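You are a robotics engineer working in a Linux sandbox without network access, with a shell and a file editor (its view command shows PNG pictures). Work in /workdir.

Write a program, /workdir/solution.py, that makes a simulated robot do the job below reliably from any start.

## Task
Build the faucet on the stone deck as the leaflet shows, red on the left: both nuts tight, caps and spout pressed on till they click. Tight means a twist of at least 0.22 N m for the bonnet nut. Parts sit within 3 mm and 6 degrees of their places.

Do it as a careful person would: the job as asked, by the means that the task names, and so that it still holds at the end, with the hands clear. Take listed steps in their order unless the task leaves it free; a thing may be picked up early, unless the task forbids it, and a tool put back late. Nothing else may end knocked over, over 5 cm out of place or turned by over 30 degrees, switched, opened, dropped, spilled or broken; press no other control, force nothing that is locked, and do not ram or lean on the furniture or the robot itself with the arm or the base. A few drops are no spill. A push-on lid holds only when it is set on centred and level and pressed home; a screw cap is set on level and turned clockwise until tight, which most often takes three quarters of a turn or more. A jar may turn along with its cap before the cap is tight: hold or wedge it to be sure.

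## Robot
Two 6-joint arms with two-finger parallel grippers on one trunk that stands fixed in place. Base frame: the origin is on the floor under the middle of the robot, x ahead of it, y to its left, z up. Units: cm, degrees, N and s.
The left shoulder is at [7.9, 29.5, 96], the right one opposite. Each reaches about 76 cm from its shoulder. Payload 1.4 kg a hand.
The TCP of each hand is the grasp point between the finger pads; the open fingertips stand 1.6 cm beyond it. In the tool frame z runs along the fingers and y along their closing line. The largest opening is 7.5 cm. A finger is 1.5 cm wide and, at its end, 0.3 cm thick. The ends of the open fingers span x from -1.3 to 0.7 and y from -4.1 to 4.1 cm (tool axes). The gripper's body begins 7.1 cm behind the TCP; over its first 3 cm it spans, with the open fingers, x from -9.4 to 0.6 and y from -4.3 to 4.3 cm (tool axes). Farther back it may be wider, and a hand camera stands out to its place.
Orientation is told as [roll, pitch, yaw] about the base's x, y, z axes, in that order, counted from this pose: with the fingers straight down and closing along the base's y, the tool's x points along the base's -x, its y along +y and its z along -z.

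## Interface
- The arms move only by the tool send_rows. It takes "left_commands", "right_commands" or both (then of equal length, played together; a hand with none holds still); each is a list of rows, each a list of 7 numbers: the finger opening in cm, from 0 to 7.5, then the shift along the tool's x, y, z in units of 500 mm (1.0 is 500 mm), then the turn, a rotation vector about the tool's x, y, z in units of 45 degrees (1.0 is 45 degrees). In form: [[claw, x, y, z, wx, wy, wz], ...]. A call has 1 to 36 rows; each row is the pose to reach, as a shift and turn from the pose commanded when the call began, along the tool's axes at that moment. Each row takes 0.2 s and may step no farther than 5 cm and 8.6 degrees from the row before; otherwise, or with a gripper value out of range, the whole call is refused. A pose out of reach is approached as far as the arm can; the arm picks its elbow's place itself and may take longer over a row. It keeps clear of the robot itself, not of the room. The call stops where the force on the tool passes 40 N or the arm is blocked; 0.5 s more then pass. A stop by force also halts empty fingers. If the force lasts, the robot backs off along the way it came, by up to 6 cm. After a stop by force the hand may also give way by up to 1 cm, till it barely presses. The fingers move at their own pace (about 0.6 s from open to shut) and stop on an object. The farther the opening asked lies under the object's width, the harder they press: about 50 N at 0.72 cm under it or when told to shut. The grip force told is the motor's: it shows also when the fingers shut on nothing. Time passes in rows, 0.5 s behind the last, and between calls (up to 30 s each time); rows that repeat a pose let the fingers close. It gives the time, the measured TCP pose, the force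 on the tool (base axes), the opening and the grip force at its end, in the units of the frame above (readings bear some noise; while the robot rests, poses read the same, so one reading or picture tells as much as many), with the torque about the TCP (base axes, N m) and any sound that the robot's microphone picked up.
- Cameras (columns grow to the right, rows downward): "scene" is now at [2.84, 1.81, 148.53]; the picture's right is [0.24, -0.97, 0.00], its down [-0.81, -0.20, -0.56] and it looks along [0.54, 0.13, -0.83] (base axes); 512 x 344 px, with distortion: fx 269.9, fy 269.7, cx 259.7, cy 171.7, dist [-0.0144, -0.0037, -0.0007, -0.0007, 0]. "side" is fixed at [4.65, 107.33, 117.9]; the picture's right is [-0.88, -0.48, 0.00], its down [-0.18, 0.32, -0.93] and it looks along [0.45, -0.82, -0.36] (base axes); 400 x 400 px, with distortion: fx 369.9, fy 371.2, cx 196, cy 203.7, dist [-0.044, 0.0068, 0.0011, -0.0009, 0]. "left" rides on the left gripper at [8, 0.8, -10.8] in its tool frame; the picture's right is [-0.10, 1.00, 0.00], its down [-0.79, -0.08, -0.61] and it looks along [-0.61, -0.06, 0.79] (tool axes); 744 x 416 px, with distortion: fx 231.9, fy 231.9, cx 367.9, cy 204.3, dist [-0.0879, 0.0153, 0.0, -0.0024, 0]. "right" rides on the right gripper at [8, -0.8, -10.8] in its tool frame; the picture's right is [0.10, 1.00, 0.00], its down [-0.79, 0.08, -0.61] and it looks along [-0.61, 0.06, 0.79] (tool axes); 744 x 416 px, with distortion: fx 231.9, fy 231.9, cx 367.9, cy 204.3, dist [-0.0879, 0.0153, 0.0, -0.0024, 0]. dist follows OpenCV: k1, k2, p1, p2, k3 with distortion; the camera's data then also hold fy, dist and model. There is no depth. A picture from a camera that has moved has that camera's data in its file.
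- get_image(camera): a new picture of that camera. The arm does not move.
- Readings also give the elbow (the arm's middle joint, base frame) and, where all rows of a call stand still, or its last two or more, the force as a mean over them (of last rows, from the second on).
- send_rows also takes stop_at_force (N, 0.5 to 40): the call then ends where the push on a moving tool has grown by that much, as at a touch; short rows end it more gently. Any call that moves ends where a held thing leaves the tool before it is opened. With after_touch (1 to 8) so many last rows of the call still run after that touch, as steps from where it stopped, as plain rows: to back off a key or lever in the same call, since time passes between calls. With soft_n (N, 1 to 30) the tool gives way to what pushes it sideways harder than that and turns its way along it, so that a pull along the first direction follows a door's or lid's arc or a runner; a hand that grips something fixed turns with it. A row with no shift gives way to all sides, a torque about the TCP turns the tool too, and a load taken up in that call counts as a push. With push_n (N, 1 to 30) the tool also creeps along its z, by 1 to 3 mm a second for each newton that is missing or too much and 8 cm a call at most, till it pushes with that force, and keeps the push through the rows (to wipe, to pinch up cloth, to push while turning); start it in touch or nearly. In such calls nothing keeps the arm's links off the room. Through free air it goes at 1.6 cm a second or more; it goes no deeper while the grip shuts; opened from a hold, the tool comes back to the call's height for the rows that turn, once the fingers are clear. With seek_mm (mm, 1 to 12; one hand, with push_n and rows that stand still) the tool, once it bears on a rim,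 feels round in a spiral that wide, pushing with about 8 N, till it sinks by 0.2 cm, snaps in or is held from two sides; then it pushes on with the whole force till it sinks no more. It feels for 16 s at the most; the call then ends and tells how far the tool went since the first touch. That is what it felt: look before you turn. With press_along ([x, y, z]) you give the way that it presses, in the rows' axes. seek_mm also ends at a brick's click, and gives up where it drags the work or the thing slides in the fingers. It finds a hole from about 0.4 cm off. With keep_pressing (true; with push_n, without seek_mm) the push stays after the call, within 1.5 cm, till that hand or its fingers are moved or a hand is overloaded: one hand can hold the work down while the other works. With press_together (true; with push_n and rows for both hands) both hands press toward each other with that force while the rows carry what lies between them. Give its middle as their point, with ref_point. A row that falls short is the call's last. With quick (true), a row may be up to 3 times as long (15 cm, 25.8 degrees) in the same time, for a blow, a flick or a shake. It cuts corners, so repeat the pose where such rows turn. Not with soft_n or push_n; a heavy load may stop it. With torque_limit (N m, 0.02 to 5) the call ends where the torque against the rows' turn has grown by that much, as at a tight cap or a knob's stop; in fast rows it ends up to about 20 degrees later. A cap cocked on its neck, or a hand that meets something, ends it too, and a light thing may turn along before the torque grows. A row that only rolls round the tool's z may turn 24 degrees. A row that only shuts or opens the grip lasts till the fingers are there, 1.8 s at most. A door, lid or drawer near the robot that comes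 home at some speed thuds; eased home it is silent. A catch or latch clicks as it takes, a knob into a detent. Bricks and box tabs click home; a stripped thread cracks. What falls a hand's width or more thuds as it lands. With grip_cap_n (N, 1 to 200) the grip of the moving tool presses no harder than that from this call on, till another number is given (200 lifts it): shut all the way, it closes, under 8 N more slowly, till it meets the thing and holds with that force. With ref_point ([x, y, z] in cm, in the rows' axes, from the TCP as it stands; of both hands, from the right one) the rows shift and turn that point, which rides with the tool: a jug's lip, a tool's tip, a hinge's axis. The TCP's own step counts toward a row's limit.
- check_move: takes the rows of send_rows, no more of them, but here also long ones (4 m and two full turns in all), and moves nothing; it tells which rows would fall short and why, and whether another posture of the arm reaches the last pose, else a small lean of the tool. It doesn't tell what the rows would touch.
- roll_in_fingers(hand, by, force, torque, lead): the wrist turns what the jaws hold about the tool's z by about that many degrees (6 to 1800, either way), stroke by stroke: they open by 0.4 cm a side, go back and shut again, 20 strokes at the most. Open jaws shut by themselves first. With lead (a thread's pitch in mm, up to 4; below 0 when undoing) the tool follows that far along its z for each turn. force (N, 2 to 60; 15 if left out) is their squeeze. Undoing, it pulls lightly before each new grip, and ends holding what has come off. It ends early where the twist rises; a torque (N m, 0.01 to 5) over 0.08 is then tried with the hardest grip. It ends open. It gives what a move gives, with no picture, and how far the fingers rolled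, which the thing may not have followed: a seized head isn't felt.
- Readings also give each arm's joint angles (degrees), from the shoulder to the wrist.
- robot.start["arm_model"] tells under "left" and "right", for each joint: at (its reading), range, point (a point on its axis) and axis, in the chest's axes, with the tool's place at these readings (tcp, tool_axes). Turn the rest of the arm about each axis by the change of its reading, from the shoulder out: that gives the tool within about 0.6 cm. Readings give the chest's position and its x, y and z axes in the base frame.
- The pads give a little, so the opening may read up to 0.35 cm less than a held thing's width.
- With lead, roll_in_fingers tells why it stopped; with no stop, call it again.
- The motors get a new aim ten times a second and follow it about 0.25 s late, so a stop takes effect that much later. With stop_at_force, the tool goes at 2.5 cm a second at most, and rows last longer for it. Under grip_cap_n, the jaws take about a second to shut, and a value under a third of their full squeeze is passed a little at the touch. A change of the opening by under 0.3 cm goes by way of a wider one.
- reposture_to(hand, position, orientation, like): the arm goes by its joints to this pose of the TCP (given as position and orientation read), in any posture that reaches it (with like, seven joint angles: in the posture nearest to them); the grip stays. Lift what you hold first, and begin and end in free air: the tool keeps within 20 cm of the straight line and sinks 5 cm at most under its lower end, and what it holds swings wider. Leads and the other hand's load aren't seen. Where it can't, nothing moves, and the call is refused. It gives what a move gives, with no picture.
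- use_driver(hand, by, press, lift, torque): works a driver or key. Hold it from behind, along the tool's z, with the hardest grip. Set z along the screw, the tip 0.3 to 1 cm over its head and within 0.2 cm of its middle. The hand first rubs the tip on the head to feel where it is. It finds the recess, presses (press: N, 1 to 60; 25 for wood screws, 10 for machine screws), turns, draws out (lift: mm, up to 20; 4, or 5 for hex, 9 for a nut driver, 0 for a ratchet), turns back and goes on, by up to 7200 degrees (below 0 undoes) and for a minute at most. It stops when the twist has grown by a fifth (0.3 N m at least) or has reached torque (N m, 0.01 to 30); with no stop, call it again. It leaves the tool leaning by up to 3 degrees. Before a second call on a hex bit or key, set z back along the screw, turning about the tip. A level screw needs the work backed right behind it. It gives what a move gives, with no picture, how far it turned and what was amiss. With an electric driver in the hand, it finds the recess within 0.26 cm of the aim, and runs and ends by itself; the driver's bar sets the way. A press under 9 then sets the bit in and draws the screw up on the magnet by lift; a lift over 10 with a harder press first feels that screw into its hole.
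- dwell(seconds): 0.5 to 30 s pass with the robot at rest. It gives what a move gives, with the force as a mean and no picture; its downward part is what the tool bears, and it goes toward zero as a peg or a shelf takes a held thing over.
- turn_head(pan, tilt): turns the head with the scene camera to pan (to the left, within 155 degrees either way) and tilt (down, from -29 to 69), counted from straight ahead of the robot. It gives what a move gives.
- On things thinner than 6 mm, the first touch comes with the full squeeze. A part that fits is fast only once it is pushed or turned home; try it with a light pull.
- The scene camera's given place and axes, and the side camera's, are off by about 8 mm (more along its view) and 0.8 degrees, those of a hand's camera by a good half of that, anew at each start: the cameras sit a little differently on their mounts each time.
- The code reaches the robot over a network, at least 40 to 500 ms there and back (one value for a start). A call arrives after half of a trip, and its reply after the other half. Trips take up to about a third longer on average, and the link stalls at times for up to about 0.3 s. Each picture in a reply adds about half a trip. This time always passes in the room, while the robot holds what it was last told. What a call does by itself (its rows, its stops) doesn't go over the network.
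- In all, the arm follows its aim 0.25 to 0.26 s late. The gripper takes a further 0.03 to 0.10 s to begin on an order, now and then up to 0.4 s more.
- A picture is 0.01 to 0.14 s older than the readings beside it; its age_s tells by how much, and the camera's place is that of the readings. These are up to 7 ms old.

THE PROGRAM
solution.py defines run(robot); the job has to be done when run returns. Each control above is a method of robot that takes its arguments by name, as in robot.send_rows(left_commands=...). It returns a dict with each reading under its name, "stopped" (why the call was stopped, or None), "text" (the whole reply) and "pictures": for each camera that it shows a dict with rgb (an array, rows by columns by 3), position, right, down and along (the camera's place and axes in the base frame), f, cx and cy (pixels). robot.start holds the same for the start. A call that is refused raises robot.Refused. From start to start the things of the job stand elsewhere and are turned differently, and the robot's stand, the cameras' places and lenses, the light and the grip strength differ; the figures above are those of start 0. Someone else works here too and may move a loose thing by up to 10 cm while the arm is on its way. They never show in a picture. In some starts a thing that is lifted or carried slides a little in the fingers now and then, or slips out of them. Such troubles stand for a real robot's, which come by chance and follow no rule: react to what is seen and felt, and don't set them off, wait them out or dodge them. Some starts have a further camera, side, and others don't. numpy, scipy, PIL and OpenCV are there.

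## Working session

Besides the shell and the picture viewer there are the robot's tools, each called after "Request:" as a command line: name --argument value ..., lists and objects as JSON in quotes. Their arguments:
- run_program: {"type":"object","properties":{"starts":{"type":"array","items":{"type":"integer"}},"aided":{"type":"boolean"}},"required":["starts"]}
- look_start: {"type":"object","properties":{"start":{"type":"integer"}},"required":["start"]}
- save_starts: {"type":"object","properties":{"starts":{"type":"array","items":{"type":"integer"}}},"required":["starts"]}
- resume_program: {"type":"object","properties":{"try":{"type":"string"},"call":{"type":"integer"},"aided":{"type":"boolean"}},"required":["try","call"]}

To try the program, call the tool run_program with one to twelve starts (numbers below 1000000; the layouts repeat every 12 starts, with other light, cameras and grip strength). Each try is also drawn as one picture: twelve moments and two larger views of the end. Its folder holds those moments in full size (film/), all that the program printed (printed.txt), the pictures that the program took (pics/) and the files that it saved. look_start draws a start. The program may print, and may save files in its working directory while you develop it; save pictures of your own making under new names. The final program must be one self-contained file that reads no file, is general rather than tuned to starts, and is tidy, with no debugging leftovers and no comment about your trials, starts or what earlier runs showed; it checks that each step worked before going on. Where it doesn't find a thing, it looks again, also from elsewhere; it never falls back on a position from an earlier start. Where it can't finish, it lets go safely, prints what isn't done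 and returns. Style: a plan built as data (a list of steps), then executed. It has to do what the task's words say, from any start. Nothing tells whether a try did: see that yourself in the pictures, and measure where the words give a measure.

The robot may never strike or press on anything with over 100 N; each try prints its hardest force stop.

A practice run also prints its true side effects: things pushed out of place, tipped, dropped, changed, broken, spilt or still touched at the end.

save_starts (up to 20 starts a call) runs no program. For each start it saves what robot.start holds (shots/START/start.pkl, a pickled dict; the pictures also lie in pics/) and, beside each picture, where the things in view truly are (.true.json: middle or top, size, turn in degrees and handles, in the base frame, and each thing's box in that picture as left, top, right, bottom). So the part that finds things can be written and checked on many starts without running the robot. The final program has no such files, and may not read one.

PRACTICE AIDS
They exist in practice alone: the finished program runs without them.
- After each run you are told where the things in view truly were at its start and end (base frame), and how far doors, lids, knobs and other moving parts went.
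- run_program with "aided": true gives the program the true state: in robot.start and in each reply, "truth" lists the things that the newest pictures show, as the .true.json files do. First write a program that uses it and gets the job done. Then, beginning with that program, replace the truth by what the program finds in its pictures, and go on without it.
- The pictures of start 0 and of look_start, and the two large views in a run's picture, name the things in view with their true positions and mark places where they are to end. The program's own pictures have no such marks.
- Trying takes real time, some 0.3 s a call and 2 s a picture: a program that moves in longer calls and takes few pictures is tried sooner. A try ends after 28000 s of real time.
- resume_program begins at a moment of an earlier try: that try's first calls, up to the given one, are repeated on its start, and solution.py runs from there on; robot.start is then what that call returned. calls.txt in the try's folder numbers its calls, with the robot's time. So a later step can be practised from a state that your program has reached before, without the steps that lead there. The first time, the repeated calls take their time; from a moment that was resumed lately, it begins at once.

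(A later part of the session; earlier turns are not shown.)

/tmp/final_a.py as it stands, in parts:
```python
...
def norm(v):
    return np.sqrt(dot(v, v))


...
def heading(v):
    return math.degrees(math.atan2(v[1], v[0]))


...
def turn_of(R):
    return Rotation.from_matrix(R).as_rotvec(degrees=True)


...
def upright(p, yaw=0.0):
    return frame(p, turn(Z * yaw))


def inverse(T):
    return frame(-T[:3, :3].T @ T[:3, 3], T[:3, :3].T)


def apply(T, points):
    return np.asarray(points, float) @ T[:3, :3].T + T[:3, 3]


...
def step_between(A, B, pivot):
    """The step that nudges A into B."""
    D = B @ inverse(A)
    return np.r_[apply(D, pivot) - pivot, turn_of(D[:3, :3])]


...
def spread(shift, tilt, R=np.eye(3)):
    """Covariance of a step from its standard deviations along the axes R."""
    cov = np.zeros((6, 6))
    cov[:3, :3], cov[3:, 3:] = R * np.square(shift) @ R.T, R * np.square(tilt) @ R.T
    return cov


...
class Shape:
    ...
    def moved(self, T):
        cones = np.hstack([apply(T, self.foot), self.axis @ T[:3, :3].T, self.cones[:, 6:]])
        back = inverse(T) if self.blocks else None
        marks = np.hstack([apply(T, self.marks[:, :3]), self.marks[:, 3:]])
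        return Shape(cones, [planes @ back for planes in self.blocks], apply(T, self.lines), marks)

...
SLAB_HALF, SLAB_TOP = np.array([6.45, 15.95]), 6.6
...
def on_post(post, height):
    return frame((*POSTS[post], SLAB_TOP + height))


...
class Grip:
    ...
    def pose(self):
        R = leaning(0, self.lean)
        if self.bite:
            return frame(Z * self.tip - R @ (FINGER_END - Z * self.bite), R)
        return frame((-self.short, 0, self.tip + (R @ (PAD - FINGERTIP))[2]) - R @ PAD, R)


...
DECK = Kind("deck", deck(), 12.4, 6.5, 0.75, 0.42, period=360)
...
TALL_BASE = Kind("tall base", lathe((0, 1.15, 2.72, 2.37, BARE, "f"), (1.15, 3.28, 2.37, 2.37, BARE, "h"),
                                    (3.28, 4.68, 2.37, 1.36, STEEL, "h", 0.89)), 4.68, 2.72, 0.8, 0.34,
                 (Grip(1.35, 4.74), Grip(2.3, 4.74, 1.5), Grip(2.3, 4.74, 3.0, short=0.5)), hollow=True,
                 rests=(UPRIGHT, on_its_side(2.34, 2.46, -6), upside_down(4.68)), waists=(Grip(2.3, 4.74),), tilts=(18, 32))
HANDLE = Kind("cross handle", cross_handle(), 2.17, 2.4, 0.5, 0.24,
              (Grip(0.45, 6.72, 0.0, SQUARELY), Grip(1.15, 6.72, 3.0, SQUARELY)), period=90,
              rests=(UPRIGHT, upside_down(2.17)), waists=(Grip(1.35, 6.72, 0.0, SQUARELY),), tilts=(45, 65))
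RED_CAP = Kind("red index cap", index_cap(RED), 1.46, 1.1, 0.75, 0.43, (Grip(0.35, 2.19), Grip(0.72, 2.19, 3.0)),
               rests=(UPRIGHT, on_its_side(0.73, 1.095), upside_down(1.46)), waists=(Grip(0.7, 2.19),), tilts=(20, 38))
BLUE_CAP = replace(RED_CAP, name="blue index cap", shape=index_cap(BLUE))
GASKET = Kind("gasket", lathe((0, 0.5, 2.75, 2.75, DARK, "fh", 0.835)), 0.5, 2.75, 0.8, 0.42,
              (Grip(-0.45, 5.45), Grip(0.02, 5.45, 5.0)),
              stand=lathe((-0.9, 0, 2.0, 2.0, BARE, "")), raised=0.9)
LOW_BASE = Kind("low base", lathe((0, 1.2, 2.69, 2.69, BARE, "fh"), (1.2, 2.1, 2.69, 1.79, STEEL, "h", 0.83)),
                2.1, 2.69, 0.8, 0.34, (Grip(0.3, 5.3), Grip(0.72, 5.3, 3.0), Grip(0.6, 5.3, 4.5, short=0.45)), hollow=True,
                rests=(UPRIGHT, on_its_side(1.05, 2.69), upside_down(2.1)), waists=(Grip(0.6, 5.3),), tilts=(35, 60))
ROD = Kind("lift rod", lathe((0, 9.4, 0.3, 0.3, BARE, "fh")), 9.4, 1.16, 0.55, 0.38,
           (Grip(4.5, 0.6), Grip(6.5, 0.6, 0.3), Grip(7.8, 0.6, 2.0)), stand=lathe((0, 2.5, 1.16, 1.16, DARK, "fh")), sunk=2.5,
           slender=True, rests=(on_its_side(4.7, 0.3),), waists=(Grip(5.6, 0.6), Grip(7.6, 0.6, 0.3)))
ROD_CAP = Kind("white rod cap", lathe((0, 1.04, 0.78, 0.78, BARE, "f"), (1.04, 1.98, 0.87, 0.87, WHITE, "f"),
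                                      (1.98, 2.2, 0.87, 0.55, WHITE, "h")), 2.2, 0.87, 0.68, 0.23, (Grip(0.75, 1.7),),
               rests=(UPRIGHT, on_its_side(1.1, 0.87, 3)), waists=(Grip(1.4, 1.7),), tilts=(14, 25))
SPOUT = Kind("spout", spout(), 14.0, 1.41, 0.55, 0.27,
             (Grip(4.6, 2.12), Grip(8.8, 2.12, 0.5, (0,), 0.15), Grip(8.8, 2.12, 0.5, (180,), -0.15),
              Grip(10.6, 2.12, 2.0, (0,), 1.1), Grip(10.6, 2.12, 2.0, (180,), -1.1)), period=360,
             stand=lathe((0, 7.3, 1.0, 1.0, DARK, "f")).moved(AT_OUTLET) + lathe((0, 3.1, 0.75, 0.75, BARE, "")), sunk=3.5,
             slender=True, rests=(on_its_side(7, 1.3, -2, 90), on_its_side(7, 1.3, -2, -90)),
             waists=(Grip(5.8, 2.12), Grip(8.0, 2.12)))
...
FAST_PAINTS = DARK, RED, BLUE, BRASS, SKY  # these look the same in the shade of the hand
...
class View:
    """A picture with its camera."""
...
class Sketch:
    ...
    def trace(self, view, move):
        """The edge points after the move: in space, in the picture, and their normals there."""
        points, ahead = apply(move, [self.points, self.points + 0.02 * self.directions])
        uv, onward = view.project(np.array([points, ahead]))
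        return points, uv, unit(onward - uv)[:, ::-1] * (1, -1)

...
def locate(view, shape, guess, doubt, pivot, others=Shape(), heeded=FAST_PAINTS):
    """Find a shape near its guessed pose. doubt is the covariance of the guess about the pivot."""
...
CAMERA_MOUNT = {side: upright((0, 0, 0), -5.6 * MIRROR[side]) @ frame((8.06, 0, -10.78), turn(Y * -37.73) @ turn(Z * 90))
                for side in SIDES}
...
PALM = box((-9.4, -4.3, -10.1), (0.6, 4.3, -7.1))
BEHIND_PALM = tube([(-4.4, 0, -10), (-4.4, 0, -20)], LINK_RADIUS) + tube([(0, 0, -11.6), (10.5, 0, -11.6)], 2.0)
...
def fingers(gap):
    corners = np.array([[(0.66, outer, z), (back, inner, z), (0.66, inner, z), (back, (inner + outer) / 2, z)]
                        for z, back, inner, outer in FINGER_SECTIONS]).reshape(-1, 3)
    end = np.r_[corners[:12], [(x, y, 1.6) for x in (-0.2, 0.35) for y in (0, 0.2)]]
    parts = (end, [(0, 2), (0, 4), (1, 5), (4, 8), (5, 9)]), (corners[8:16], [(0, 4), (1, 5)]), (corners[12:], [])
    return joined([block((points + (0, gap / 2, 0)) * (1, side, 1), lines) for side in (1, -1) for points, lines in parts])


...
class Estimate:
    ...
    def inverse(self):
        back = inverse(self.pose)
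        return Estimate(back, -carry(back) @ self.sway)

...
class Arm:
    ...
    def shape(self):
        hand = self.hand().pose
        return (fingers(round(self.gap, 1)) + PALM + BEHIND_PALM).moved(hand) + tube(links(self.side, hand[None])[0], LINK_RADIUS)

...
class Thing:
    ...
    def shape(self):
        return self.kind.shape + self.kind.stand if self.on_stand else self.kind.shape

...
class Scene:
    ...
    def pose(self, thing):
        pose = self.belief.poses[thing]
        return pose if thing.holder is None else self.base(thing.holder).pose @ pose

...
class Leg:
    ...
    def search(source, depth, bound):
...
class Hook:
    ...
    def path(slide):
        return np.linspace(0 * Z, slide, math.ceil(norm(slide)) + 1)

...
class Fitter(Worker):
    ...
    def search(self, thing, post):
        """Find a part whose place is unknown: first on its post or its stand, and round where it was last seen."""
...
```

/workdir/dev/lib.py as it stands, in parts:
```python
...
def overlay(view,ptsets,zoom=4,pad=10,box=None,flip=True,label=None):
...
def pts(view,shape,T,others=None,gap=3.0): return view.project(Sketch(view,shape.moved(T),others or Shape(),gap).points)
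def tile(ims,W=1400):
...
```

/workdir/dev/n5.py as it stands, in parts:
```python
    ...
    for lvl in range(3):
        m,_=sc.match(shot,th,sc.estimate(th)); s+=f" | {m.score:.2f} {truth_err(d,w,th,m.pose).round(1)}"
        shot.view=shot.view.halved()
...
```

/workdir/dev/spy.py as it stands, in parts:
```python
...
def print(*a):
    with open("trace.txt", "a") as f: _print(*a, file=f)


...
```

View /tmp/a.png

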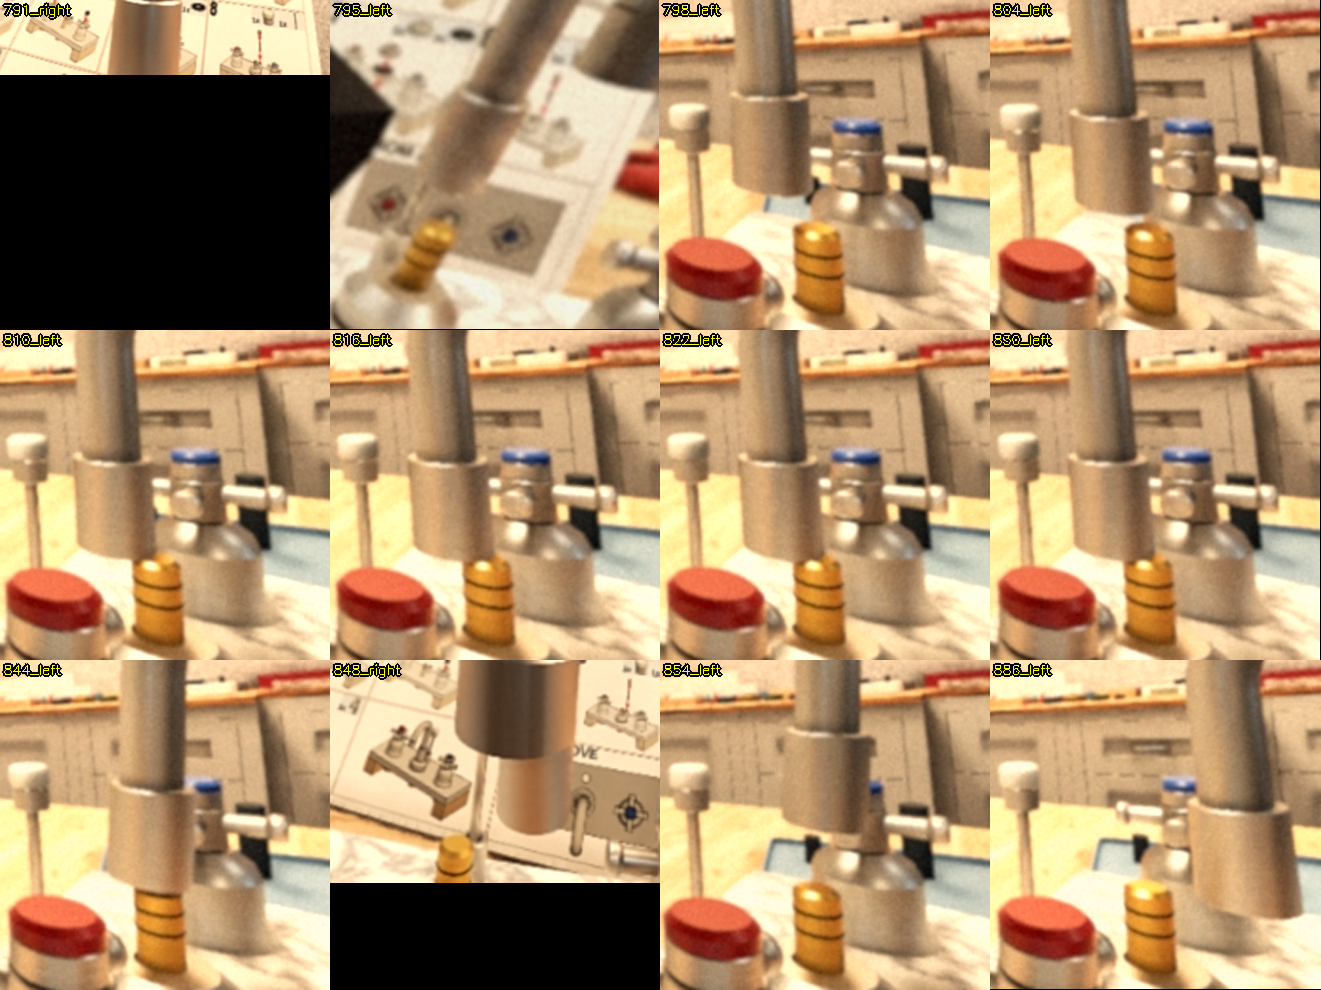

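```bash
cd /workdir; cat > dev/f3.py <<'EOF'
from lib import *
def view_of(run, n):
    f = glob.glob(f'/workdir/runs/{run}/pics/{n}_*.png')[0]; p = json.load(open(f[:-4] + '.json')); p['rgb'] = cv2.imread(f)[..., ::-1]; return View(p)
def built():
    s = DECK.shape
    for post, cap in (("hot", RED_CAP), ("cold", BLUE_CAP)):
        s = s + TALL_BASE.shape.moved(on_post(post, 0)) + HANDLE.shape.moved(on_post(post, 4.8)) + cap.shape.moved(on_post(post, 7.0))
    return s + LOW_BASE.shape.moved(on_post("shank", .5)) + GASKET.shape.moved(on_post("shank", 0)) + ROD.shape.moved(on_post("guide", 0)) + ROD_CAP.shape.moved(on_post("guide", 8.4))
if __name__ == '__main__':
    D = upright((55.9, 13.1, 74), -2); ims = []
    for n in (795, 804, 886):
        v = view_of('032_start67', n)
        m = locate(v, built(), D, spread(1.2, 1.5), apply(D, Z * 9)); print(n, m.score, step_between(D, m.pose, apply(D, Z * 9)))
        S = m.pose @ on_post("shank", 6.5)
        ims.append(overlay(v, [pts(v, built(), m.pose), pts(v, SPOUT.shape, S)], 1.8, box=(0, 0, 744, 416)))
    cv2.imwrite('/tmp/a.png', tile(ims[:2]))
EOF
cd dev; python3 f3.py
```

```text
795 0.35993328635120364 [ 0.29  0.63 -0.72  1.66  0.05  0.33]
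804 0.5682579387086418 [ 0.39 -0.13 -0.09  0.5   0.76  1.84]
886 0.5308250806849479 [ 0.41 -0.13 -0.02  0.48  0.56  1.76]
```

View /tmp/a.png

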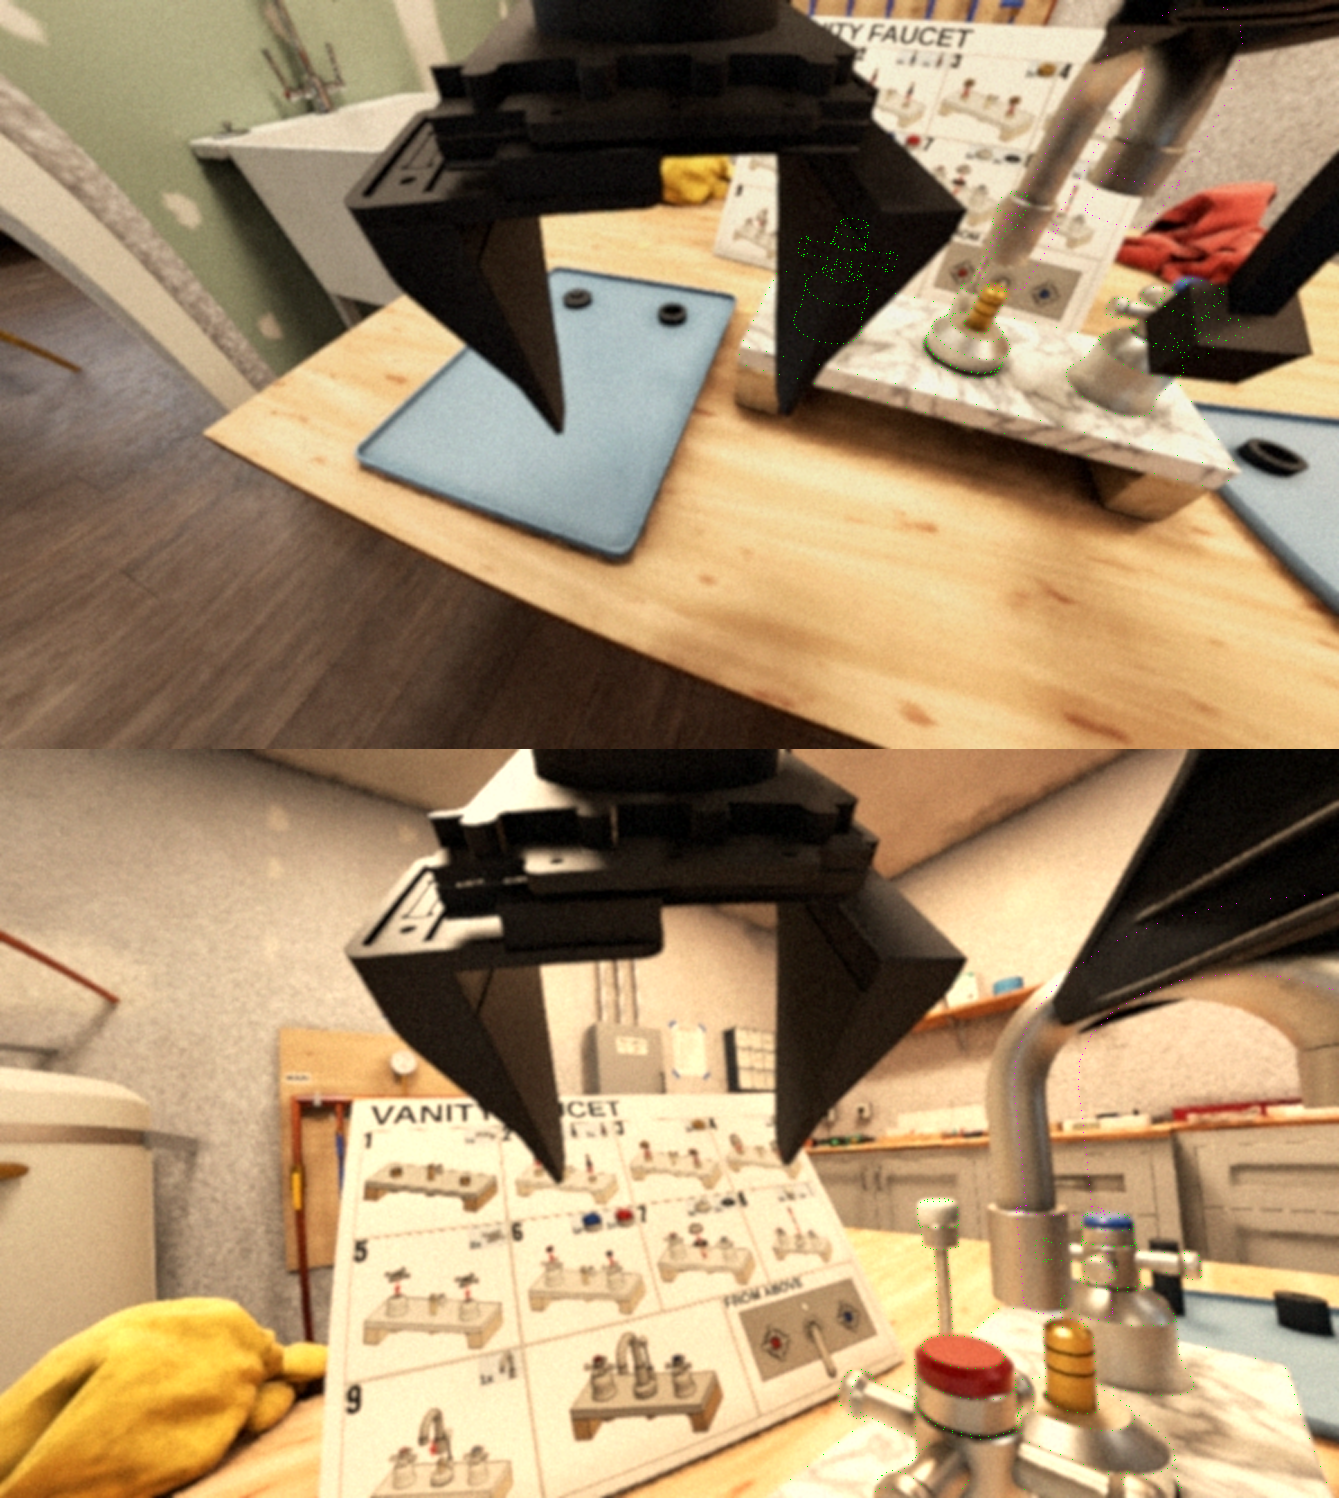

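```bash
cd /workdir; cat > dev/f4.py <<'EOF'
from f3 import *
D = upright((55.9, 13.1, 74), -2); ims = []
grip = replace(SPOUT.grips[3], lean=78)
for n in (795, 798, 804, 830, 844, 852, 854, 860, 886):
    v = view_of('032_start67', n)
    m = locate(v, built(), D, spread(1.2, 1.5), apply(D, Z * 9), heeded=FAST_PAINTS)
    S = m.pose @ on_post("shank", 6.8)
    others = lambda S: built().moved(m.pose) + (fingers(2.0) + PALM + BEHIND_PALM).moved(S @ grip.pose)
    piv = apply(S, Z * 7); out = []
    for doubt in (spread(0.25, 1.2), spread(0.5, 3), spread(1.0, 4), spread(1.5, 5)):
        k = locate(v, SPOUT.shape, S, doubt, piv, others(S))
        rel = inverse(m.pose) @ k.pose
        out.append(f"{k.score:.2f} {(rel[:3, 3] - (-1, 0, SLAB_TOP)).round(1)} {turn_of(rel[:3, :3]).round(0)}")
    print(n, f"{m.score:.2f}", " | ".join(out))
    if n in (795, 804, 854, 886): ims.append(overlay(v, [pts(v, SPOUT.shape, k.pose, others(k.pose))], 2.2, pad=15))
cv2.imwrite('/tmp/a.png', tile(ims))
EOF
cd dev; python3 f4.py; grep -h "slip_on" ../runs/0*_start{7,19,31,43,55}/trace.txt 2>/dev/null | head -3; awk '/slip_on/{f=1} f&&/look\[/{print; if (++n>7) exit}' ../runs/030_start55/trace.txt | cut -c1-200
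```

```text
795 0.36 0.31 [0.5 0.5 7.1] [ 1. -1.  0.] | 0.40 [1.1 0.3 7.4] [ 1. -0.  0.] | 0.40 [1.2 0.3 7.4] [ 1. -0.  0.] | 0.41 [1.3 0.3 7.4] [ 1. -0.  0.]
798 0.59 0.22 [-0.1  0.2  7.3] [ 1. -1. -1.] | 0.40 [ 1.6 -0.1  7.2] [-1. -2.  2.] | 0.45 [ 1.7 -0.4  7.2] [-3. -3.  1.] | 0.45 [ 1.7 -0.4  7.2] [-3. -3.  2.]
804 0.57 0.27 [0.1 0.  6.5] [ 1. -1.  0.] | 0.41 [ 1.2 -0.2  6.5] [ 1. -1. -0.] | 0.42 [ 1.4 -0.7  6.4] [-2. -1.  1.] | 0.42 [ 1.4 -0.7  6.4] [-3. -2.  1.]
830 0.56 0.20 [-0.1  0.1  6.6] [ 0. -1. -0.] | 0.39 [1.2 0.  5.8] [ 2.  1. -1.] | 0.41 [ 1.3 -0.4  5.7] [-2. -0.  1.] | 0.40 [ 1.3 -0.5  5.7] [-2. -1.  2.]
844 0.53 0.24 [0.1 0.2 6.1] [-0. -0. -0.] | 0.34 [0.3 0.1 6.1] [-0. -5. -1.] | 0.38 [0.3 0.3 5.8] [ 9. -4. -1.] | 0.39 [ 0.4 -0.4  5.8] [ 5. -5. -0.]
852 0.61 0.16 [0.1 0.1 6.9] [-0.  0.  0.] | 0.13 [-0.6 -0.4  7.3] [ 4.  3. -0.] | 0.13 [-2.7  0.7  8.4] [ 5.  5. -1.] | 0.15 [-1.5  0.2  8.3] [ 4. -4. -3.]
854 0.53 0.18 [-0.   0.4  6.6] [ 1. -2. -0.] | 0.34 [-0.2 -0.7  8. ] [ 3. -5.  1.] | 0.38 [-0.1 -0.9  8.2] [ 1. -6.  0.] | 0.42 [ 0.  -1.6  8.2] [-4. -7.  1.]
860 0.56 0.25 [ 0. -0.  7.] [ 1. -3. -0.] | 0.40 [ 0.6 -1.   7.7] [-1. -6.  5.] | 0.40 [ 0.5 -0.1  7.7] [ 4. -6.  3.] | 0.43 [ 0.6 -1.   7.7] [-2. -6.  7.]
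886 0.53 0.14 [-0.   0.2  6.5] [1. 1. 0.] | 0.14 [-0.   0.8  6.5] [ 9. -0. -0.] | 0.22 [-2.3 -2.1  5.2] [-6. -2.  2.] | 0.26 [-2.7 -1.1  4.6] [5. 2. 1.]
  slip_on right lean 71 tip 10.6 off -44 spare 4.0
  slip_on left lean 60 tip 4.5 off 1 spare 16.4
  slip_on left lean 60 tip 4.5 off 0 spare 16.0
    look[620] s:T.41 err [-0.04 -0.29  0.19] tilt 3/3 yawerr -1 deckpos [-5.99 -0.51] foot 8.5 yaw 2
    look[624] d:T.87 g:T.90 lb:T.41 s:T.43 err [ 0.01 -0.25  0.23] tilt 1/1 yawerr 1 deckpos [-5.01  0.33] foot 7.1 yaw 0
    look[628] d:T.87 lb:T.51 s:T.40/.42 err [ 0.04 -0.19  0.08] tilt 1/1 yawerr 1 deckpos [-4.91  0.23] foot 7.1 yaw 0
    look[630] d:T.89 lb:T.50 s:T.41/.43 err [ 0.02 -0.02  0.  ] tilt 1/1 yawerr 1 deckpos [-5.   -0.17] foot 6.4 yaw -1
    look[632] d:T.88 lb:T.52 s:T.40/.41 err [ 0.04 -0.09  0.05] tilt 1/0 yawerr 1 deckpos [-5.1   0.02] foot 6.5 yaw -1
    look[634] d:T.88 lb:T.52 s:T.41/.42 err [ 0.   -0.08  0.06] tilt 1/1 yawerr 1 deckpos [-5.2  -0.08] foot 5.9 yaw -1
    look[636] lb:T.51 s:T.41/.41 err [ 0.05 -0.21  0.01] tilt 0/1 yawerr 1 deckpos [-5.11  0.12] foot 5.7 yaw -1
    look[638] lb:T.50 s:T.39/.41 err [ 0.01 -0.13 -0.07] tilt 1/1 yawerr 1 deckpos [-5.01  0.23] foot 5.6 yaw -1
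```

View /tmp/a.png

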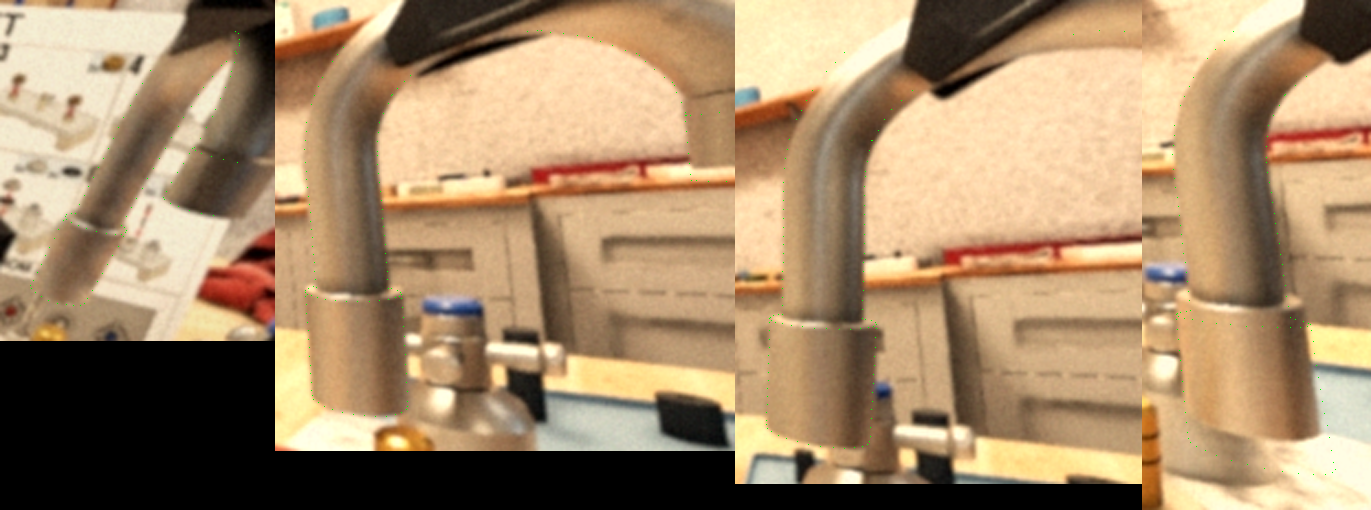

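```bash
cd /workdir; ls runs/032_start61/pics | grep png | sed 's/.png//' | sort -n | tail -62 | tr '\n' ' '; echo; awk 'NR>=690' runs/032_start61/calls.txt | awk '{printf "%s%s ", $1, substr($4,1,1)}' | fold -w 220; echo; python3 - <<'EOF'
import glob, json, os
fs = sorted(glob.glob('/workdir/runs/032_start61/pics/*.json'), key=lambda f: int(os.path.basename(f).split('_')[0]))[-42:]
for f in fs:
    p = json.load(open(f)); print(os.path.basename(f)[:-5], [round(v) for v in p['position']], end='; ')
EOF
```

```text
675_right 682_right 686_right 696_left 698_left 705_left 708_left 710_left 714_left 729_left 734_right 736_right 743_right 747_right 751_left 753_left 755_left 757_left 759_left 761_left 763_left 765_left 767_left 769_left 771_left 773_left 775_left 777_left 779_left 781_left 783_left 785_left 790_right 795_left 797_left 809_left 811_left 813_left 825_left 827_left 829_left 842_left 844_left 846_left 858_left 860_left 862_left 874_left 876_left 878_left 891_left 894_left 896_left 908_left 910_left 912_left 923_left 925_left 927_left 938_left 941_left 944_left 
690g 691s 692s 693s 694g 695s 696s 697s 698g 699s 700g 701s 702g 703s 704g 705s 706g 707s 708g 709s 710g 711s 712g 713s 714g 715s 716g 717s 718g 719s 720g 721s 722g 723s 724g 725s 726g 727s 728g 729s 730g 731s 732g 733s 
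734s 735s 736g 737s 738s 739s 740s 741g 742s 743g 744s 745s 746s 747s 748s 749s 750s 751r 752s 753s 754s 755g 756s 757g 758s 759g 760s 761s 762s 763s 764s 765s 766s 767r 768s 769s 770s 771g 772s 773g 774s 775g 776s 777s 
778s 779s 780s 781s 782s 783r 784s 785s 786s 787g 788s 789g 790s 791g 792s 793s 794s 795s 796s 797s 798s 799r 800s 801s 802s 803g 804s 805g 806s 807g 808s 809s 810s 811s 812s 813s 814s 815r 816s 817s 818s 819g 820s 821g 
822s 823g 824s 825s 826s 827s 828s 829s 830s 831s 832r 833s 834s 835s 836g 837s 838g 839s 840g 841s 842s 843s 844s 845s 846s 847s 848r 849s 850s 851s 852g 853s 854g 855s 856g 857s 858s 859s 860s 861s 862s 863s 864s 865s 
866s 867g 868s 869g 870s 871g 872s 873s 874s 875s 876s 877s 878r 879s 880s 881s 882g 883s 884s 885g 886s 887s 888g 889s 
763_left [56, 38, 95]; 765_left [56, 38, 95]; 767_left [56, 38, 95]; 769_left [56, 38, 95]; 771_left [56, 38, 95]; 773_left [56, 38, 95]; 775_left [56, 38, 95]; 777_left [56, 38, 95]; 779_left [56, 38, 95]; 781_left [56, 38, 95]; 783_left [56, 38, 95]; 785_left [56, 38, 95]; 790_right [49, 7, 96]; 795_left [48, 9, 103]; 797_left [48, 9, 97]; 809_left [47, 14, 101]; 811_left [46, 14, 103]; 813_left [46, 14, 97]; 825_left [46, 14, 102]; 827_left [46, 14, 102]; 829_left [46, 14, 96]; 842_left [46, 14, 101]; 844_left [46, 15, 104]; 846_left [46, 15, 97]; 858_left [46, 14, 102]; 860_left [46, 13, 103]; 862_left [46, 13, 97]; 874_left [46, 14, 102]; 876_left [46, 14, 104]; 878_left [45, 14, 97]; 891_left [46, 14, 102]; 894_left [46, 14, 104]; 896_left [45, 14, 98]; 908_left [46, 14, 102]; 910_left [46, 14, 104]; 912_left [45, 14, 98]; 923_left [46, 15, 103]; 925_left [46, 16, 103]; 927_left [46, 16, 97]; 938_left [47, 16, 101]; 941_left [38, 17, 110]; 944_left [44, 26, 105]; 
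```

```bash
cd /workdir/dev; cat > f5.py <<'EOF'
from f3 import *
run = '032_start61'; ims = []
for n in (785, 790, 795, 797, 809, 811, 825, 842, 858, 874, 891, 908, 923, 938, 941, 944):
    v = view_of(run, n); best = None
    for yaw in (-1, -6):
        D = upright((61.3, 14.6, 74), yaw)
        m = locate(v, built(), D, spread(1.2, 2), apply(D, Z * 9))
        best = m if best is None or m.score > best.score else best
    m = best; S = m.pose @ on_post("shank", 2.9)
    k = locate(v, SPOUT.shape, S, spread((0.1, 0.1, 0.7), (2, 2, 12)), S[:3, 3]); rel = inverse(m.pose) @ k.pose
    print(n, f"deck {m.score:.2f} {m.pose[:2, 3]} yaw {heading(m.pose[:3, 0]):.1f}  spout {k.score:.2f} {(rel[:3, 3] - (-1, 0, SLAB_TOP)).round(1)} {turn_of(rel[:3, :3]).round(1)}")
    if n in (785, 790, 795, 809, 811, 858, 908, 938, 941, 944): ims.append(overlay(v, [pts(v, SPOUT.shape, k.pose), pts(v, DECK.shape, m.pose)][:1], 1.5, pad=35, label=str(n)))
cv2.imwrite('/tmp/a.png', tile(ims))
EOF
python3 f5.py; sed -n '741,760p' ../runs/032_start61/calls.txt | tr '\n' ';'
```

```text
785 deck 0.61 [63.1  15.16] yaw -2.9  spout 0.40 [0.1 0.  4.3] [ 1.8 -1.5  5.4]
790 deck 0.67 [60.82 15.36] yaw -5.6  spout 0.13 [-0.1  0.   4.1] [-1.6  0.9 22.4]
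795 deck 0.60 [63.01 14.05] yaw -1.9  spout 0.19 [-0.   0.   3.3] [-1.6  0.1 17.7]
797 deck 0.50 [63.14 14.19] yaw -2.6  spout 0.20 [0.  0.  1.9] [-1.7  2.6 -2.3]
809 deck 0.59 [63.57 14.09] yaw -2.1  spout 0.39 [0.  0.2 2.5] [-1.4 -0.5  8.8]
811 deck 0.56 [63.34 14.14] yaw -2.4  spout 0.34 [-0.  -0.2  2.1] [-1.3 -1.8 13. ]
825 deck 0.64 [63.07 13.92] yaw -5.9  spout 0.26 [0.  0.  2.7] [ 0.  -2.2 20.6]
842 deck 0.60 [62.88 14.07] yaw -6.6  spout 0.44 [-0.   0.   2.5] [ 0.9 -3.1 10.5]
858 deck 0.65 [62.89 13.95] yaw -6.8  spout 0.24 [-0.   0.   3.2] [ 0.5 -0.9 19.3]
874 deck 0.64 [62.72 13.88] yaw -7.3  spout 0.23 [-0.   0.1  3.3] [ 0.1 -0.3 19.1]
891 deck 0.63 [62.69 13.81] yaw -7.4  spout 0.25 [0.1 0.  2.6] [-0.3 -1.2 20.2]
908 deck 0.64 [62.72 13.78] yaw -7.4  spout 0.22 [-0.   0.1  2.9] [ 0.3  2.2 19.3]
923 deck 0.63 [62.78 13.8 ] yaw -7.3  spout 0.24 [ 0.  -0.2  2.5] [-3.6 -1.2 11.6]
938 deck 0.64 [62.72 13.81] yaw -7.6  spout 0.24 [-0.   0.2  2.2] [-0.5  1.7  7.2]
941 deck 0.51 [62.39 12.  ] yaw -7.0  spout 0.37 [-0.1  0.   2.4] [-1.1  0.2  5.7]
944 deck 0.49 [62.14 13.51] yaw -7.2  spout 0.37 [0.  0.  2.6] [-1.3 -1.   6.4]
741 1390.1 s get_image;742 1393.2 s send_rows;743 1393.3 s get_image;744 1394.6 s send_rows;745 1395.6 s send_rows;746 1396.6 s send_rows;747 1397.6 s send_rows;748 1398.6 s send_rows;749 1399.9 s send_rows;750 1402.1 s send_rows;751 1402.9 s reposture_to;752 1403.9 s send_rows;753 1405.7 s send_rows;754 1408.3 s send_rows;755 1408.4 s get_image;756 1411.6 s send_rows;757 1411.7 s get_image;758 1415.5 s send_rows;759 1415.6 s get_image;760 1417.1 s send_rows;
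```

View /tmp/a.png

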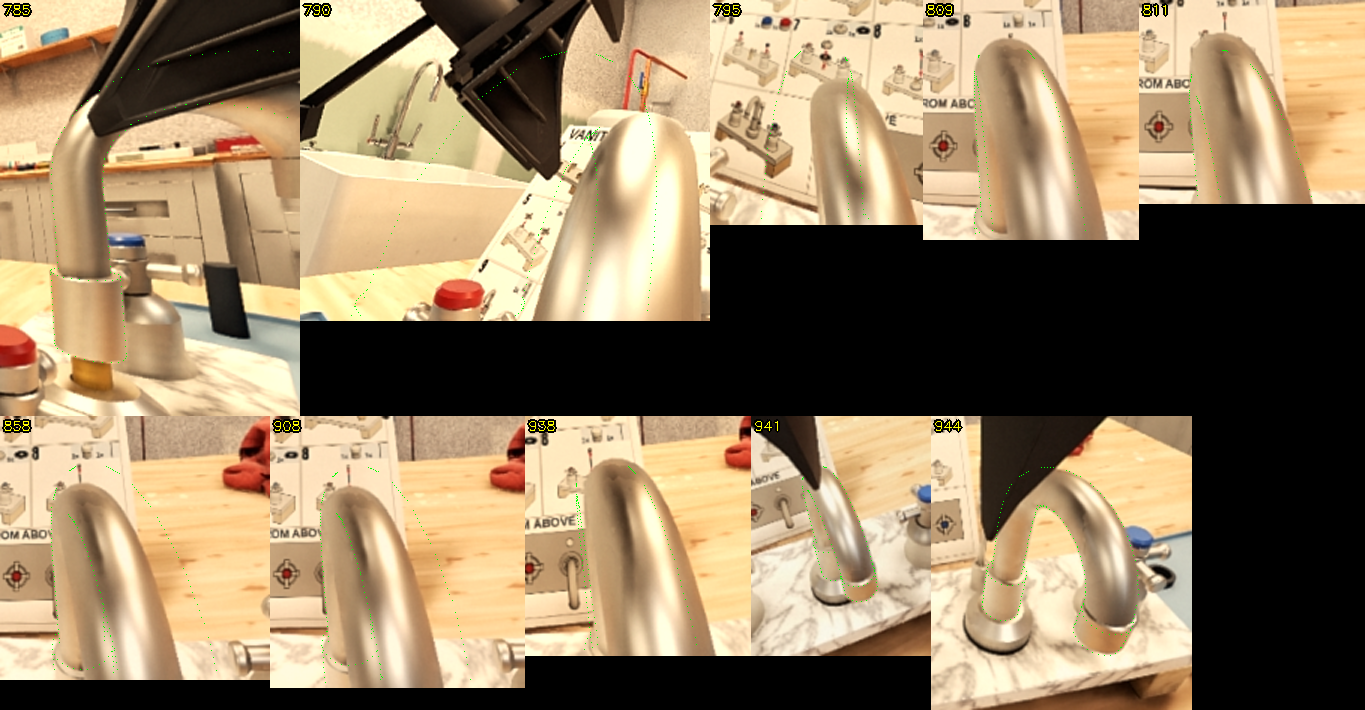

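```bash
cd /workdir; sed -n '733,760p;854,882p' runs/032_start61/calls.txt | awk 'NR>1{printf "%s%s:%.1f ", $1, substr($4,1,1), $2-p} {p=$2}'; echo; for d in runs/02[2-8]_* runs/030_*; do [ -f $d/trace.txt ] && grep -q slip_on $d/trace.txt && { echo -n "${d#runs/}: "; awk '/^STEP.*fit spout/{f=1} f' $d/trace.txt | awk '/^STEP/{printf "<%s> ", substr($3,1,2)} /look\[/{ if (match($0, /yaw -?[0-9]+$/)) {y=substr($0, RSTART+4); match($0, /yawerr -?[0-9]+/); e=substr($0, RSTART+7, RLENGTH-7); match($0, /foot -?[0-9.]+/); last="y" y "e" e "h" substr($0, RSTART+5, RLENGTH-5)} } /snap/{printf "SNAP "} /pop/{printf "POP "} /swung/{printf "%s sw%s/%s ", last, $3, $5} /press\[/{printf "%s P ", last} END{print "end " last}' | sed -E 's/(<..> ){3,}/.. /g' | cut -c1-210; }; done
```

```text
734s:1.4 735s:2.1 736g:0.1 737s:5.3 738s:6.7 739s:1.8 740s:4.2 741g:0.1 742s:3.1 743g:0.1 744s:1.3 745s:1.0 746s:1.0 747s:1.0 748s:1.0 749s:1.3 750s:2.2 751r:0.8 752s:1.0 753s:1.8 754s:2.6 755g:0.1 756s:3.2 757g:0.1 758s:3.8 759g:0.1 760s:1.5 854g:126.5 855s:3.5 856g:0.1 857s:1.3 858s:1.0 859s:1.0 860s:1.0 861s:1.0 862s:1.2 863s:1.8 864s:1.1 865s:1.8 866s:2.6 867g:0.1 868s:3.4 869g:0.1 870s:3.2 871g:0.1 872s:1.6 873s:1.0 874s:1.0 875s:1.0 876s:1.0 877s:2.2 878r:0.8 879s:1.0 880s:1.8 881s:2.4 882g:0.1 
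022_start4: .. y1e-0h1.8 P y-1e1h1.8 P y-1e0h1.8 P y-1e-0h1.8 P y-2e-0h1.8 P y-3e1h1.8 P y-2e-0h1.8 P .. end y-3e0h1.8
023_start4: <fi> <sq> y-37e1h2.3 sw30/31 SNAP POP y-9e-0h2.2 sw9/9 <pr> SNAP y-2e-0h2.4 P .. end y-2e-0h2.7
023_start6: .. SNAP y1e-1h2.3 P .. end y1e-0h2.7
024_start36: .. SNAP y1e0h2.3 P .. end y1e-0h2.7
024_start38: <fi> <sq> SNAP POP y-1e-1h2.3 sw2/3 y2e-1h2.4 sw-4/-5 y-6e0h3.0 sw4/6 SNAP POP y-3e-0h2.3 sw3/3 <pr> SNAP y-1e0h2.8 P .. end y-1e-0h2.7
024_start39: .. SNAP y0e-0h2.3 P .. end y0e-0h2.7
024_start40: <fi> <sq> y30e1h2.3 sw-29/-30 <pr> SNAP y0e1h2.8 P .. end y0e-1h2.7
024_start41: <fi> <sq> y166e4h2.2 sw-119/-120 y51e-6h2.8 sw-28/-30 y19e-1h2.3 sw-15/-16 y5e0h2.4 sw-4/-5 <pr> SNAP y0e1h2.4 P .. POP y1e-6h2.7 sw5/5 .. SNAP y2e-5h2.3 P end y1e-1h2.7
026_start42: .. SNAP y0e-1h2.3 P .. end y0e-0h2.7
026_start43: .. SNAP y0e-1h2.3 P .. end y0e0h2.7
026_start45: .. SNAP .. end y0e0h2.3
026_start46: .. SNAP y1e-1h2.3 P .. end y1e-1h2.7
026_start47: <fi> <sq> y39e1h2.2 sw-40/-42 <pr> SNAP y0e-1h2.3 P .. end y0e0h2.7
027_start36: end 
027_start43: end 
027_start44: end 
027_start45: end 
028_start48: .. SNAP y1e-0h2.4 P .. end y1e-0h2.7
028_start49: <fi> <sq> y31e2h2.3 sw-33/-33 y12e-1h2.3 sw-7/-8 y7e2h2.7 sw-8/-9 <pr> y1e-0h3.0 P SNAP .. end y0e-1h2.7
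028_start50: <fi> <sq> SNAP POP y0e-0h2.3 sw3/4 SNAP POP y4e-0h2.3 sw-4/-4 <pr> SNAP y0e-0h2.4 P .. end y0e-0h2.7
028_start52: .. SNAP y0e0h2.3 P .. end y0e-0h2.7
028_start53: <fi> <sq> y168e-1h2.2 sw-119/-120 y47e0h2.2 sw-46/-47 SNAP POP y-6e0h2.3 sw5/6 <pr> SNAP y-1e-0h2.4 P .. end y-1e0h2.7
030_start54: .. SNAP y0e-1h2.3 P .. end y0e-0h2.7
030_start55: <fi> SNAP .. end y-1e-1h2.3
030_start56: .. SNAP y1e-1h2.3 P .. end y1e-1h2.7
030_start57: .. SNAP y-1e-0h2.3 P .. end y1e1h2.7
030_start58: .. SNAP y-1e1h2.3 P .. end y3e-1h2.7
030_start59: <fi> <sq> y38e1h2.2 sw-38/-40 <pr> SNAP y0e0h2.8 P .. end y0e0h2.7
```

```bash
cd /workdir; cat > dev/f6.py <<'EOF'
import re, glob, numpy as np, collections
rows = collections.defaultdict(list)
for f in sorted(glob.glob('/workdir/runs/02[4-8]_*/trace.txt') + glob.glob('/workdir/runs/030_*/trace.txt')):
    phase = None
    for l in open(f):
        if l.startswith('STEP'): phase = l.split()[2] if 'spout' in l else None; k = 0
        if phase == 'fit' and l.startswith('  slip_on'): phase = 'slip'; k = 0
        if phase == 'slip' and l.startswith('  approach'): phase = 'fit'
        m = re.search(r' s:([TF])([-./\d]+) err \[(.*?)\].*?yawerr (-?\d+)', l)
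        if phase and m:
            s = max(float('0' + x if x[0] == '.' else x) for x in m[2].split('/')); e = np.linalg.norm([float(x) for x in m[3].split()]); k += 1
            good = e < 0.6 and abs(int(m[4])) < 3
            rows[('own' if k == 1 else 'watch') if phase == 'slip' else phase, good].append(s)
for k, v in sorted(rows.items()): print(k, len(v), np.percentile(v, (0, 5, 10, 25, 50, 90)).round(2))
EOF
python3 dev/f6.py; cat > dev/f7.py <<'EOF'
from f3 import *
T = {60: (57.1,27.3,-91,-90), 61: (60.8,14.5,-96,-89), 62: (55,16,-90,-91), 63: (55,26,-90,-90), 64: (56.3,16.8,-87,-86), 65: (50.7,24.7,150,148), 66: (53.9,8.1,-92,-92), 68: (53.6,10.4,-94,-93), 69: (66.3,6.7,-85,-86), 70: (52.4,17.6,-85,-84), 71: (56.9,15.2,-93,-93)}
for n, (x, y, dy, sy) in T.items():
    run = f'032_start{n}'; out = []
    for c in sorted(int(os.path.basename(f).split('_')[0]) for f in glob.glob(f'/workdir/runs/{run}/pics/*.png'))[-2:]:
        v = view_of(run, c); D = upright((x, y, 74), dy + 90)
        m = locate(v, built(), D, spread(1.2, 2), apply(D, Z * 9))
        for off in (0, 6):
            S = m.pose @ on_post("shank", 2.7) @ upright(0, off)
            k = locate(v, SPOUT.shape, S, spread(0.06, (1, 1, 6)), S[:3, 3], built().moved(m.pose) + (fingers(7.5) + PALM).moved(v.pose @ inverse(CAMERA_MOUNT['left'])))
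            out.append(f"{k.score:.2f} {heading((inverse(m.pose) @ k.pose)[:3, 0]):5.1f}")
    print(n, 'true', sy - dy, out)
EOF
cd dev; python3 f7.py
```

```text
('fit', np.False_) 7 [0.22 0.26 0.3  0.37 0.4  0.46]
('fit', True) 51 [0.3  0.34 0.37 0.4  0.43 0.54]
('own', np.False_) 4 [0.25 0.28 0.31 0.39 0.44 0.45]
('own', True) 17 [0.37 0.37 0.38 0.4  0.41 0.43]
('press_home', np.False_) 10 [0.25 0.25 0.25 0.36 0.42 0.5 ]
('press_home', True) 52 [0.34 0.41 0.44 0.47 0.51 0.59]
('square', np.False_) 20 [0.36 0.36 0.36 0.39 0.41 0.51]
('square', True) 44 [0.32 0.39 0.41 0.43 0.46 0.55]
('watch', np.False_) 8 [0.3  0.34 0.38 0.41 0.45 0.55]
('watch', True) 339 [0.33 0.37 0.38 0.4  0.42 0.46]
60 true 1 ['0.37   0.9', '0.35   1.2', '0.37   1.4', '0.28  10.6']
61 true 7 ['0.36   6.3', '0.37   6.3', '0.29   1.4', '0.37   5.6']
62 true -1 ['0.33  -0.3', '0.33  -0.3', '0.39  -1.0', '0.28   5.4']
63 true 0 ['0.40   0.1', '0.37   0.6', '0.31   1.2', '0.24   5.2']
64 true 1 ['0.37   1.2', '0.37   1.1', '0.42   1.6', '0.28  -3.4']
65 true -2 ['0.29  -0.7', '0.29  13.9', '0.32  -2.1', '0.30   8.7']
66 true 0 ['0.34   0.1', '0.27  -2.2', '0.34   0.8', '0.24   3.2']
68 true 1 ['0.32   0.7', '0.28  -2.6', '0.40   1.0', '0.27  -4.3']
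69 true -1 ['0.39  -0.7', '0.33  -4.4', '0.37  -2.1', '0.30   4.5']
70 true 1 ['0.35   1.6', '0.35   1.6', '0.38   1.4', '0.23  -3.2']
71 true 0 ['0.36   0.7', '0.38   0.2', '0.43   0.5', '0.25  -5.9']
```

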